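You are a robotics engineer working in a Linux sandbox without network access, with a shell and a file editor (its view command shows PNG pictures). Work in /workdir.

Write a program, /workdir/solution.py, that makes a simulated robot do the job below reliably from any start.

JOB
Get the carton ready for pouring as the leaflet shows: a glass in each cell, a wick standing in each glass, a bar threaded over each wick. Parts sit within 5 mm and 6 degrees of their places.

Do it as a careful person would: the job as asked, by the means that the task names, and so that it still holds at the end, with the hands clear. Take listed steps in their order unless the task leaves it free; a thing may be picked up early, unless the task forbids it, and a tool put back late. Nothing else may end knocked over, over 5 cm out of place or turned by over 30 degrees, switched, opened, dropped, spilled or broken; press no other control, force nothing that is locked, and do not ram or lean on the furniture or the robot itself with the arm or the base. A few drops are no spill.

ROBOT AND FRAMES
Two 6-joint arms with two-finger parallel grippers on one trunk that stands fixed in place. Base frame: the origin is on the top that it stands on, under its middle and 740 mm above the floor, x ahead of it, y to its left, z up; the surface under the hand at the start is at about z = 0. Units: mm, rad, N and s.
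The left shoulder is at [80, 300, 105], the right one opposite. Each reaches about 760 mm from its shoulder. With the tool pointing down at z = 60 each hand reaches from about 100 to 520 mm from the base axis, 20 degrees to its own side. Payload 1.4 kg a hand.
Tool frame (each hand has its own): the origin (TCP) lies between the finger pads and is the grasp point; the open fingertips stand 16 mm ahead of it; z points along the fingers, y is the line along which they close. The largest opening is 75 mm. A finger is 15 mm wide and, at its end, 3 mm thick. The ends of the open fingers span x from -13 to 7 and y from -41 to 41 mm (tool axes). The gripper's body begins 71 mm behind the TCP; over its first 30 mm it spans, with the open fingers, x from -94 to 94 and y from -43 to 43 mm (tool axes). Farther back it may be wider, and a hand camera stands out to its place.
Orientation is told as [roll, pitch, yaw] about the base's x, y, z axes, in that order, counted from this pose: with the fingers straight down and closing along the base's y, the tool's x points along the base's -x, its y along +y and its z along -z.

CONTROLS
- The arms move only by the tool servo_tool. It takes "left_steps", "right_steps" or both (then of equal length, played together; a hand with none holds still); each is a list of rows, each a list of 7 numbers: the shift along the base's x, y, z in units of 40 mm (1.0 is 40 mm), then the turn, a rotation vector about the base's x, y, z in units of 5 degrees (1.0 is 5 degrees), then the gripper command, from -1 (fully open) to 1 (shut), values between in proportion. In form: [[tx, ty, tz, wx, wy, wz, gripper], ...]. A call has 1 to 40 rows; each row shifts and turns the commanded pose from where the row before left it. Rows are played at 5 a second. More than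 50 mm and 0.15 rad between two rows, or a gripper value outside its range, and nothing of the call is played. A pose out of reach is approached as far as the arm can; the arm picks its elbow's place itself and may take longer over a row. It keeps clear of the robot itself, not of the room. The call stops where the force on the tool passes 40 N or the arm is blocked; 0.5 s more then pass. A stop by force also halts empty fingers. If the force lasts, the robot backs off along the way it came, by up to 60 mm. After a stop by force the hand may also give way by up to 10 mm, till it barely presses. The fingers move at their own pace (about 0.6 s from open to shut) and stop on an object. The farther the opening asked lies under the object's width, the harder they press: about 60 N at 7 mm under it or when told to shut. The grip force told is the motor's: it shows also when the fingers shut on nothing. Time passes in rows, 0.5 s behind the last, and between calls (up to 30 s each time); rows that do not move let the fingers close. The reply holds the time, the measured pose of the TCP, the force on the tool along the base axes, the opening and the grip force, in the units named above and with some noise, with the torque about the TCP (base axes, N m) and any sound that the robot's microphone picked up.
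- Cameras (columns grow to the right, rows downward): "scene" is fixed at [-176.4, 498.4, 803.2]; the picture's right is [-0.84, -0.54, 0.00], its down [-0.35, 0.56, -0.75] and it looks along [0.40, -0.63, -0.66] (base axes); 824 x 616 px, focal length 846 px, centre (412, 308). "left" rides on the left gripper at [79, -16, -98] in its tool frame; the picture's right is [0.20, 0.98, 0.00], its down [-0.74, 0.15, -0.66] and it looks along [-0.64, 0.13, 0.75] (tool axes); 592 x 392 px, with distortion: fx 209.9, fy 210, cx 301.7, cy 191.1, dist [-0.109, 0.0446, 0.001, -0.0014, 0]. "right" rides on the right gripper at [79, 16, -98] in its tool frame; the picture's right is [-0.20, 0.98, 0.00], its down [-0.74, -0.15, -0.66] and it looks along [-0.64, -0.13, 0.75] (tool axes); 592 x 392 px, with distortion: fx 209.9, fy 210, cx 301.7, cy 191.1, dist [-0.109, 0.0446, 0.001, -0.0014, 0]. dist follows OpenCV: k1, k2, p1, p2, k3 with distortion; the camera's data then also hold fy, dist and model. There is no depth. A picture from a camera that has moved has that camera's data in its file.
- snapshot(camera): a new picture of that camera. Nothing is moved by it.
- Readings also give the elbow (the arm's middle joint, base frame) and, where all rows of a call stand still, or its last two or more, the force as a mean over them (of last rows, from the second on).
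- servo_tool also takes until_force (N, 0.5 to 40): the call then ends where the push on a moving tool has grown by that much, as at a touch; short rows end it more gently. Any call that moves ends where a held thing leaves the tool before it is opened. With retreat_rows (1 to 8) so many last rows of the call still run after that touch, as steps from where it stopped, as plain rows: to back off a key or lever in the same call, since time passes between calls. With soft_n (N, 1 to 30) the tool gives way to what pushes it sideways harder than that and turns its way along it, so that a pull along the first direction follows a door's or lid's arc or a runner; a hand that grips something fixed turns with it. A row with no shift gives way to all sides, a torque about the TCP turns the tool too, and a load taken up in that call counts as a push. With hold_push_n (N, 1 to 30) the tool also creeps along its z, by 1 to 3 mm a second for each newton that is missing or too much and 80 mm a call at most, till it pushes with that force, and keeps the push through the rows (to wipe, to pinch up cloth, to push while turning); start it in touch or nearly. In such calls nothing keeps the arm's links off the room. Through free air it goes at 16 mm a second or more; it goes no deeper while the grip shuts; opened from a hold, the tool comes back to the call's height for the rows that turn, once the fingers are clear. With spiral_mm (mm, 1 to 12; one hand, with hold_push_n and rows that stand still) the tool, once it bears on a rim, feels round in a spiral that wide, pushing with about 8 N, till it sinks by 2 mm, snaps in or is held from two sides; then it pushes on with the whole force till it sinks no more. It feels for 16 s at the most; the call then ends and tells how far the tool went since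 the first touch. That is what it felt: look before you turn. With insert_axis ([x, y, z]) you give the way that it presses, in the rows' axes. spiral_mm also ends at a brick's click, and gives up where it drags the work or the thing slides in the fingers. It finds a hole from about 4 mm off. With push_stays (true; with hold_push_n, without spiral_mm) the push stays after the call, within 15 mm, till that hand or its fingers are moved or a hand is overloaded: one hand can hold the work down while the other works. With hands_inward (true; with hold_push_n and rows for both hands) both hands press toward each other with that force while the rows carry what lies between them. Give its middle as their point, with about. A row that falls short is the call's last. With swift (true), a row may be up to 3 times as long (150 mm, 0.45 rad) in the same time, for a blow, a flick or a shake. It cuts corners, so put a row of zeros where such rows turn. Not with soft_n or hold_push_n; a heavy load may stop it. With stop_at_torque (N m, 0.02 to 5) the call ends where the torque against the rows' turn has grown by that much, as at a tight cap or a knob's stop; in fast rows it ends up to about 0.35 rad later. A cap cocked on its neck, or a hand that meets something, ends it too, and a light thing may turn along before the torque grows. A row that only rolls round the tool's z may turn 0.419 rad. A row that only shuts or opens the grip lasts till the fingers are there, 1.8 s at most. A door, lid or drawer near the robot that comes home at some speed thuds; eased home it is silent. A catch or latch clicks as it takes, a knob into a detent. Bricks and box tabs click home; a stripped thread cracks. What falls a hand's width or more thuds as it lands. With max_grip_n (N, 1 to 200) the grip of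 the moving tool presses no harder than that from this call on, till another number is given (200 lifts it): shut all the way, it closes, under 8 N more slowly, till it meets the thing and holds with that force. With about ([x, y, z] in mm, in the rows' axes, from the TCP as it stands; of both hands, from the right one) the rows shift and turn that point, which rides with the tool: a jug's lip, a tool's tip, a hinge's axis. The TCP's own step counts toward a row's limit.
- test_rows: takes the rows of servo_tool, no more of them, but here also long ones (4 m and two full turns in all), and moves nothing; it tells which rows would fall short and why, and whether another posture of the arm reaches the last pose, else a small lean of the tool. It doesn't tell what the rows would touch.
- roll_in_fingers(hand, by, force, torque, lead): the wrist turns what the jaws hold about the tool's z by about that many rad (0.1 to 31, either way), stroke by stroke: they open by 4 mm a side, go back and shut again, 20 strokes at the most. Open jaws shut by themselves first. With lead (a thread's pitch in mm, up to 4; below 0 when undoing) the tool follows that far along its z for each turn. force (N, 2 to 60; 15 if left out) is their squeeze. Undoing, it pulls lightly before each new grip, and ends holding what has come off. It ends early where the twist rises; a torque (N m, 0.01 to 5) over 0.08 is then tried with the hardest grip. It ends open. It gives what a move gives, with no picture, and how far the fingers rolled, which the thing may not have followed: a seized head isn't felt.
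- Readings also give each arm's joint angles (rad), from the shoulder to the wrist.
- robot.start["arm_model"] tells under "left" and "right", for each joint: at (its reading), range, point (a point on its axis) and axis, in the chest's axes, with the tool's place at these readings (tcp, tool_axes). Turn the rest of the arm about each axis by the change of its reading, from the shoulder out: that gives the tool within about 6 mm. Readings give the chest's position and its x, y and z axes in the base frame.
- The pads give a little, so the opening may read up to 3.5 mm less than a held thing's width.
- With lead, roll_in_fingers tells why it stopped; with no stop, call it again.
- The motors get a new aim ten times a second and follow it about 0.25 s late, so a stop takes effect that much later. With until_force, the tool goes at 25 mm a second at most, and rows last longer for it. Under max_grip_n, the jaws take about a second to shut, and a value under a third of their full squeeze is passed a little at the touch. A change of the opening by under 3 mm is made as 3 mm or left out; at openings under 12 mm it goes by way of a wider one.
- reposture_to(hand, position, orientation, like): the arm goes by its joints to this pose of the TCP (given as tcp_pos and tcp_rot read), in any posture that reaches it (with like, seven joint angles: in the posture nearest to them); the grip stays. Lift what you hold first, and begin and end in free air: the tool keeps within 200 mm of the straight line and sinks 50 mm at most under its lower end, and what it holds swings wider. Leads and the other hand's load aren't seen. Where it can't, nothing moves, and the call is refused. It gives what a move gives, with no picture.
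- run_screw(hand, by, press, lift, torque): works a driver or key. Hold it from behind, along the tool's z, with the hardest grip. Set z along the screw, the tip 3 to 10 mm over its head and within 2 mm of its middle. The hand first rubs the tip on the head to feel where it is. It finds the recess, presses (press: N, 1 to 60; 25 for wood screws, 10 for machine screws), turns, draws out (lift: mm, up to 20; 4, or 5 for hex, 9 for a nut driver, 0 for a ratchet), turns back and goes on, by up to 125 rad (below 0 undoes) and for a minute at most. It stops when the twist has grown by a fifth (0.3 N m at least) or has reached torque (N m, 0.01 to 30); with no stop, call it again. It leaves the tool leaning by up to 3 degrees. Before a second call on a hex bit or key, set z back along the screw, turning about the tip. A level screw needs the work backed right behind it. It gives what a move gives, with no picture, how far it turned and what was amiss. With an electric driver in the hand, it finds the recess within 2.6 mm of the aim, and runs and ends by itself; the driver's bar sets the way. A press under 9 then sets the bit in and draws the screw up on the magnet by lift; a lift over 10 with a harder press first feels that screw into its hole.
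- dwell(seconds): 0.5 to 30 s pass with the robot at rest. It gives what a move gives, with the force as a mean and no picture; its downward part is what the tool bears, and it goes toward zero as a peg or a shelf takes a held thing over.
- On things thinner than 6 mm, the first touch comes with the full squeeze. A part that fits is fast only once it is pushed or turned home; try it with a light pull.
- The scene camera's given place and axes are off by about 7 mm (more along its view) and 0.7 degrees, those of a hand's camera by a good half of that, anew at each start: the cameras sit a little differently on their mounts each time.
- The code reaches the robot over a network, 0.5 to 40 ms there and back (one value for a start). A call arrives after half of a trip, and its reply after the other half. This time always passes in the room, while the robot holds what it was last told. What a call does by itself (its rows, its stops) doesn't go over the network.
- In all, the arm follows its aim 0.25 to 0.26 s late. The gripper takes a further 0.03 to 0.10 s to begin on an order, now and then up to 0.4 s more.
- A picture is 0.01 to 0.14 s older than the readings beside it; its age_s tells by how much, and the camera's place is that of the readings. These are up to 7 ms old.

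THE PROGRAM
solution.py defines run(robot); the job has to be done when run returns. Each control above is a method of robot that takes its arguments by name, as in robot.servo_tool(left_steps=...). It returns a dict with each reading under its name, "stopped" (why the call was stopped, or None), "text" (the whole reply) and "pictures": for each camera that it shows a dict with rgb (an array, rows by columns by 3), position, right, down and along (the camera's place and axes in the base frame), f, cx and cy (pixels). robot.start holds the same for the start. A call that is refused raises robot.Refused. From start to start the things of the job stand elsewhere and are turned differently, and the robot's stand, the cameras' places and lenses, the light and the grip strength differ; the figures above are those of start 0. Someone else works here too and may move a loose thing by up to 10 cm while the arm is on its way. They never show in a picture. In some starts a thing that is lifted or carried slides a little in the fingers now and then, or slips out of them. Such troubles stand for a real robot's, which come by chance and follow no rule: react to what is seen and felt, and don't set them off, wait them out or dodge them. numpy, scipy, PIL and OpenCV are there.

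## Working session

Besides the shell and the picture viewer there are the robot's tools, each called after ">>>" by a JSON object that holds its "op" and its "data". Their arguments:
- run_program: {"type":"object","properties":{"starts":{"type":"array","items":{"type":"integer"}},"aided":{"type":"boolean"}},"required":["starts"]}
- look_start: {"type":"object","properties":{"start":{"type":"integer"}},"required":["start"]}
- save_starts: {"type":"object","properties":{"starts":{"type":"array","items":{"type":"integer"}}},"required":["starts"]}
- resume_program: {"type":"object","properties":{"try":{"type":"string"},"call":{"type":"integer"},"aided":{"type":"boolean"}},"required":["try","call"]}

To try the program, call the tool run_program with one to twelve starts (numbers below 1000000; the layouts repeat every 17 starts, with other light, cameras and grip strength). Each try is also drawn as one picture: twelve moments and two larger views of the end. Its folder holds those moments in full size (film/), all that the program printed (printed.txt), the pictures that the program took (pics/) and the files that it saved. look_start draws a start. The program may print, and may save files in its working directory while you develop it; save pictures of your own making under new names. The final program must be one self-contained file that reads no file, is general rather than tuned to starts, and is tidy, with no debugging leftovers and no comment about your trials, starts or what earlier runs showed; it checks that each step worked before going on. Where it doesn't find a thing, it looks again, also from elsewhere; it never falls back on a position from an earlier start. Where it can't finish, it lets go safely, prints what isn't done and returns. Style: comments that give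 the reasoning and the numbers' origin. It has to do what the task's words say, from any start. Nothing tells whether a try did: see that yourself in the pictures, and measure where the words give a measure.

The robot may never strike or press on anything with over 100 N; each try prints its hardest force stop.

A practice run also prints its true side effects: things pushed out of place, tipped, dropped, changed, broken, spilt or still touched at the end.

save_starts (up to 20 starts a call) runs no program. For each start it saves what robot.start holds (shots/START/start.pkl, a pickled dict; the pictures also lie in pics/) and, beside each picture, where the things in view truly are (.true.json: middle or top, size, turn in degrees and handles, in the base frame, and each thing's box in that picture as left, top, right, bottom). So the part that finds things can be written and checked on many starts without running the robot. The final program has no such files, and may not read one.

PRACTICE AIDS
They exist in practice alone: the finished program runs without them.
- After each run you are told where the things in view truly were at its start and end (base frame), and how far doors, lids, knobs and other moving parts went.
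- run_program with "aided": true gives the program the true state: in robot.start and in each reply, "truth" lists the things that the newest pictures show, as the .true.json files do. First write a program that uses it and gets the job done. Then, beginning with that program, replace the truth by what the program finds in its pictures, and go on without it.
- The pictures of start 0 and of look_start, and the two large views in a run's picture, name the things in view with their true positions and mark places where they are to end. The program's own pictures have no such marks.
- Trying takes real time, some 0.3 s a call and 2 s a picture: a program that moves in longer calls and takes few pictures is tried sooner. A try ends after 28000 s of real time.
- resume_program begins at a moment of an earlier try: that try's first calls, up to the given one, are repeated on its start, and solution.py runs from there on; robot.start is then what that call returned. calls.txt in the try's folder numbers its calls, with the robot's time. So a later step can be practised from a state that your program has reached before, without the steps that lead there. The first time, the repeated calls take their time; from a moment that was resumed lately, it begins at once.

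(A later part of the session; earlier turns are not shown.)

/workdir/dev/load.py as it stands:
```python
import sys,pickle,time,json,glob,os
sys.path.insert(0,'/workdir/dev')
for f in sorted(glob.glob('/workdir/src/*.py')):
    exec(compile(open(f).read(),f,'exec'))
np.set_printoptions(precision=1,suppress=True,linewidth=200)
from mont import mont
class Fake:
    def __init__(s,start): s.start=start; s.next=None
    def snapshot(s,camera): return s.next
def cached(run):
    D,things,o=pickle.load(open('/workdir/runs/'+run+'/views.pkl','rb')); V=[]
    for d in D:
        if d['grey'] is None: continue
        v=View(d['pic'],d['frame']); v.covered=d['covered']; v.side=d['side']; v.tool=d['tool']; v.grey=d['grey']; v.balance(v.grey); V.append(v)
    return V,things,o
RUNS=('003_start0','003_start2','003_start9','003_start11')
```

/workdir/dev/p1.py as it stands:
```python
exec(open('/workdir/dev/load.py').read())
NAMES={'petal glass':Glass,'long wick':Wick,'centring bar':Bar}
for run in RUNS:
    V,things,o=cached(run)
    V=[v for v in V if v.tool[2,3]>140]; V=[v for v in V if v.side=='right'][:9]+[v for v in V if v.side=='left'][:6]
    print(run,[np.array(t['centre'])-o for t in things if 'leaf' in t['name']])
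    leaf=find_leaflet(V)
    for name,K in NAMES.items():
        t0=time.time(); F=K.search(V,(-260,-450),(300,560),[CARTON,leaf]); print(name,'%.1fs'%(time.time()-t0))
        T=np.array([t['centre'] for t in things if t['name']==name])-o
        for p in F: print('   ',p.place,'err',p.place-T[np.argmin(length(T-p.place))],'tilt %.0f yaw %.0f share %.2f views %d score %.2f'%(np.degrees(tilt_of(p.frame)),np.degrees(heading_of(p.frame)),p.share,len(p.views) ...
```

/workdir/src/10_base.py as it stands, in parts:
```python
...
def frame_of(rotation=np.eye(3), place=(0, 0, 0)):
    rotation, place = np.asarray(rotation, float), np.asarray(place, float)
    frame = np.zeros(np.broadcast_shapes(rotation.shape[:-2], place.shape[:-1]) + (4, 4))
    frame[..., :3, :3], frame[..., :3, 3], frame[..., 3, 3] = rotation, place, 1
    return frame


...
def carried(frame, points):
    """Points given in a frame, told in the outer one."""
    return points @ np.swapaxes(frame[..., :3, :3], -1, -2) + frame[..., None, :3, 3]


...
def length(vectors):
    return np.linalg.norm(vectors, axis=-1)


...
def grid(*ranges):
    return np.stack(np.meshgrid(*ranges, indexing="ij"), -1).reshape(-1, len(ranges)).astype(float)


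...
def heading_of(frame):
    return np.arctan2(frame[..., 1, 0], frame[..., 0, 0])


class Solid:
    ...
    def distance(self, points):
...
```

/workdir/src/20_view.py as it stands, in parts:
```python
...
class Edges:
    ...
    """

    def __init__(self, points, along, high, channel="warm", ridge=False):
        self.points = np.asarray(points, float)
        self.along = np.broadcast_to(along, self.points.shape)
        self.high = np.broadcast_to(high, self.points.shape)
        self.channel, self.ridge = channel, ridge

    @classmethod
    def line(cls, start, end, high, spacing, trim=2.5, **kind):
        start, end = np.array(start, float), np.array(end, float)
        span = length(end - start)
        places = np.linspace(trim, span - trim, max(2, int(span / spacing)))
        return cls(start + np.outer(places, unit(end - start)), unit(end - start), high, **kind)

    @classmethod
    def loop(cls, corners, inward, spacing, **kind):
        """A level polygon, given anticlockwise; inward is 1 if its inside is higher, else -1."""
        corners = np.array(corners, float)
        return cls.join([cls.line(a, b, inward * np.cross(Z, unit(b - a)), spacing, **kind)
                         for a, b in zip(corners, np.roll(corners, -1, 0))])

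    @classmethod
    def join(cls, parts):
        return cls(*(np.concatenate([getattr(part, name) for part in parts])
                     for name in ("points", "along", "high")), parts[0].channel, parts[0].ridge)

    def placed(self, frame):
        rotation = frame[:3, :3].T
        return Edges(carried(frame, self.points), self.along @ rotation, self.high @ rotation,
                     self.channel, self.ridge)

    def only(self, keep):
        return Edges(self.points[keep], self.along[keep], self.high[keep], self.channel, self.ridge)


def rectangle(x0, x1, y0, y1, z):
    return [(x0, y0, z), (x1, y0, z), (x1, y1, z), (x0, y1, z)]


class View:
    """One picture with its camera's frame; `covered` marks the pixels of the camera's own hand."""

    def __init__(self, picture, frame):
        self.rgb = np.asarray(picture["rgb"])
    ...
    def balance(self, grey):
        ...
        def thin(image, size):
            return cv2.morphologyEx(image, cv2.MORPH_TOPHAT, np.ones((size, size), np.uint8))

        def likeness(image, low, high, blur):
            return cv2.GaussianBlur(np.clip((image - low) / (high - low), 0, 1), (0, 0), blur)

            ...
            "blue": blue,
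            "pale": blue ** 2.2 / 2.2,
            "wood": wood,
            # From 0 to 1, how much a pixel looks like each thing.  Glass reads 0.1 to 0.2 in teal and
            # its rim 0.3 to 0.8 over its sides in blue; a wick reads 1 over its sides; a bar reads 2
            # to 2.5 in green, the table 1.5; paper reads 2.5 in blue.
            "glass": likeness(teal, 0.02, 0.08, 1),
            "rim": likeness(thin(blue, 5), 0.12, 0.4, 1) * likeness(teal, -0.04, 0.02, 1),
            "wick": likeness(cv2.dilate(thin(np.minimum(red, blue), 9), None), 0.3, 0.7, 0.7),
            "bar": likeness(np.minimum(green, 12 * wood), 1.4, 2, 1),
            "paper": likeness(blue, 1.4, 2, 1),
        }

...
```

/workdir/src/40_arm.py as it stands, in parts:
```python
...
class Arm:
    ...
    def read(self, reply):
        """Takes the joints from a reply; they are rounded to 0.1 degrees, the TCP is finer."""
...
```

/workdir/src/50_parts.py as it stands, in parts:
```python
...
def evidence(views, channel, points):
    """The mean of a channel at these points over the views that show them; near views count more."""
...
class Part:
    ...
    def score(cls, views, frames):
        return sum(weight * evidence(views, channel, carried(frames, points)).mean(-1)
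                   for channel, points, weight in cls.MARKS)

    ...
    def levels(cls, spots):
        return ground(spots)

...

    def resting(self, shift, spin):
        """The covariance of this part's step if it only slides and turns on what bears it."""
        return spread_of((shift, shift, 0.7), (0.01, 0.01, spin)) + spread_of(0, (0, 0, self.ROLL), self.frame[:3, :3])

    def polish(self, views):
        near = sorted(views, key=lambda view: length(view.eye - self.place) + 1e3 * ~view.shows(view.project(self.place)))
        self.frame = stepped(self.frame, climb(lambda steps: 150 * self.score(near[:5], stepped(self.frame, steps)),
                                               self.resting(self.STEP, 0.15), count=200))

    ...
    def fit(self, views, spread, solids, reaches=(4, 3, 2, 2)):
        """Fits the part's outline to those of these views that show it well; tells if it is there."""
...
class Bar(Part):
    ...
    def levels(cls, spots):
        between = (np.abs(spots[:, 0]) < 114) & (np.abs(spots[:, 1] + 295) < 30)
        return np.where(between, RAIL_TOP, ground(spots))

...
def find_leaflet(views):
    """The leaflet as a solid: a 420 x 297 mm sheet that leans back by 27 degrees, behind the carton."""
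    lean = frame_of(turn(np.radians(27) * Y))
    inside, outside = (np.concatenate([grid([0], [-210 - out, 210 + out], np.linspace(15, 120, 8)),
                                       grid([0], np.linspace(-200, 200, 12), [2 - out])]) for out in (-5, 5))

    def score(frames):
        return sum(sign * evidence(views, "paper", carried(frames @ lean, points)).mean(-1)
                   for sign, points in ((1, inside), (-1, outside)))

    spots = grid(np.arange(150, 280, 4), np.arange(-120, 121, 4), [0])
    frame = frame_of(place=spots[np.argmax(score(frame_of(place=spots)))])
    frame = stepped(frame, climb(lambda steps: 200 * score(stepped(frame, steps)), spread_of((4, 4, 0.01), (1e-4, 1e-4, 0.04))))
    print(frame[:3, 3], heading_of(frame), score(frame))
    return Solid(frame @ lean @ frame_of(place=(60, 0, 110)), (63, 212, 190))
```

View /workdir/pics/a.png

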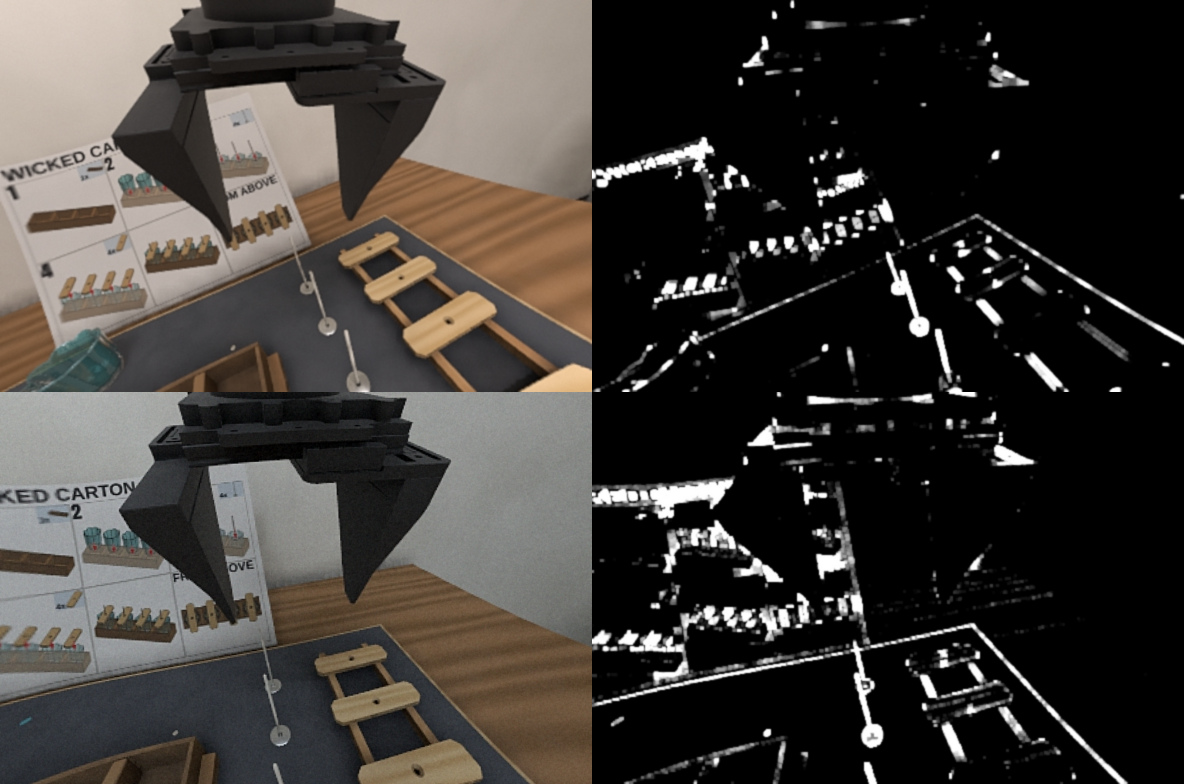

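```bash
cd /workdir && python3 - <<'EOF'
p='src/20_view.py'; s=open(p).read()
s=s.replace('''"wick": likeness(cv2.dilate(thin(np.minimum(red, blue), 9), None), 0.3, 0.7, 0.7),''',
'''"wick": likeness(cv2.dilate(thin(np.minimum(red, 2 * blue - red), 9), None), 0.3, 0.7, 0.7),''')
open(p,'w').write(s)
p='src/50_parts.py'; s=open(p).read()
a=s.index("    @classmethod\n    def search("); b=s.index("    def resting(")
s=s[:a]+'''    @classmethod
    def search(cls, views, low, high, solids, known, count):
        """Up to `count` parts of this kind, besides the known ones, that rest between two corners."""
        spots = grid(np.arange(low[0], high[0], cls.STEP), np.arange(low[1], high[1], cls.STEP), [0])
        frames = []
        for turns, height in cls.RESTS:
            middles = spots + np.outer(cls.levels(spots) + height, Z)
            core = evidence(views, cls.MARKS[0][0], middles)
            for solid in solids + [solid for part in known for solid in part.solids]:
                core[solid.distance(middles) < 1] = 0
            frames.append(frame_of(turns, middles[np.argsort(-core)[:min(1000, (core > 0.4).sum())], None]))
        frames = np.concatenate([each.reshape(-1, 4, 4) for each in frames])
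        if not len(frames):
            return []
        scores = np.concatenate([cls.score(views, some) for some in np.array_split(frames, len(frames) // 2000 + 1)])
        found = []
        for _ in range(8 + 4 * count):
            if scores.max() < 0.25 or len(found) > count:
                break
            part = cls(frames[np.argmax(scores)])
            alike = frames[:, :3, 2] @ part.frame[:3, 2] > 0.8
            scores[alike & (length(frames[:, :3, 3] - part.place) < 3 * cls.STEP)] = 0
            part.polish(views)
            if part.fit(views, part.resting(3, 0.1), solids) and not any(map(part.overlaps, known)):
                part.merit = part.share * cls.score(views, part.frame)
                rivals = [other for other in found if part.overlaps(other)]
                if all(part.merit > other.merit for other in rivals):
                    found = [other for other in found if other not in rivals] + [part]
                scores[length(frames[:, :3, 3] - part.place) < cls.APART] = 0
        return sorted((part for part in found if part.merit > 0.2), key=lambda part: -part.merit)[:count]

    def overlaps(self, other):
        core = carried(self.frame, self.MARKS[0][1])
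        return type(other) is type(self) and (np.min([s.distance(core) for s in other.solids], 0) < 4).mean() > 0.2

'''+s[b:]
s=s.replace("    print(frame[:3, 3], heading_of(frame), score(frame))\n","")
open(p,'w').write(s)
p='dev/p1.py'; s=open(p).read()
s=s.replace("[CARTON,leaf])","[CARTON,leaf],[],5)"); open(p,'w').write(s)
EOF
export OMP_NUM_THREADS=1; python3 dev/p1.py | grep -v "err \[ *-\?0\.[0-9 ] *-\?0\.[0-9 ] *-\?0\.[0-9 ]\] tilt [01] .*share \(0.[89]\|1\)"
```

```text
003_start0 [array([275., -28., 133.])]
petal glass 1.9s
    [95.1 73.2 42.7] err [ 0.1  0.2 -0.3] tilt 0 yaw 1 share 0.76 views 6 score 0.70
long wick 3.0s
    [  90.2 -195.3   59.2] err [ 0.2 -0.3  0.2] tilt 0 yaw -22 share 0.74 views 5 score 0.48
centring bar 1.4s
    [ 102.1 -311.5   17.5] err [ 12.1 -16.5 -10.5] tilt 1 yaw 90 share 0.63 views 5 score 0.60
003_start2 [array([270.,   0., 133.])]
petal glass 2.0s
    [ 98. 141.  43.] err [ 0.  0. -0.] tilt 0 yaw 30 share 0.71 views 6 score 0.69
long wick 4.6s
    [  91.1 -195.5   58.6] err [ 1.1 -0.5 -0.4] tilt 0 yaw 21 share 0.90 views 5 score 0.46
    [ -75.1 -301.6   23.2] err [  14.9 -106.6  -35.8] tilt 95 yaw 92 share 0.51 views 6 score 0.54
centring bar 1.5s
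    [ 105.7 -328.3   17. ] err [ 15.7 -33.3 -11. ] tilt 1 yaw 89 share 0.65 views 5 score 0.41
003_start9 [array([270.,   0., 133.])]
petal glass 1.9s
    [ 82.2 194.9  43.4] err [ 0.2 -0.1  0.4] tilt 0 yaw -7 share 0.71 views 6 score 0.72
long wick 4.1s
    [ 207.1 -198.    46.6] err [117.1  -3.  -12.4] tilt 0 yaw 2 share 0.58 views 5 score 0.38
centring bar 1.5s
003_start11 [array([278., -18., 133.])]
petal glass 1.5s
    [  80.3 -108.    42.6] err [ 0.3 -0.  -0.4] tilt 0 yaw -6 share 0.72 views 5 score 0.76
    [-155.   264.9   42.8] err [ 0.  -0.1 -0.2] tilt 0 yaw 10 share 0.68 views 3 score 0.49
    [219.9 261.3  21.1] err [-0.1  1.3  0.1] tilt 84 yaw 55 share 0.57 views 6 score 0.44
long wick 3.4s
    [  90.7 -195.7   58.7] err [ 0.7 -0.7 -0.3] tilt 0 yaw 22 share 0.79 views 5 score 0.63
    [  49.8 -307.2   20.2] err [  19.8 -112.2  -38.8] tilt 96 yaw 94 share 0.57 views 4 score 0.57
centring bar 1.0s
    [ -87.  -306.2   16. ] err [  3.  -11.2 -12. ] tilt 1 yaw 90 share 0.53 views 5 score 0.78
```

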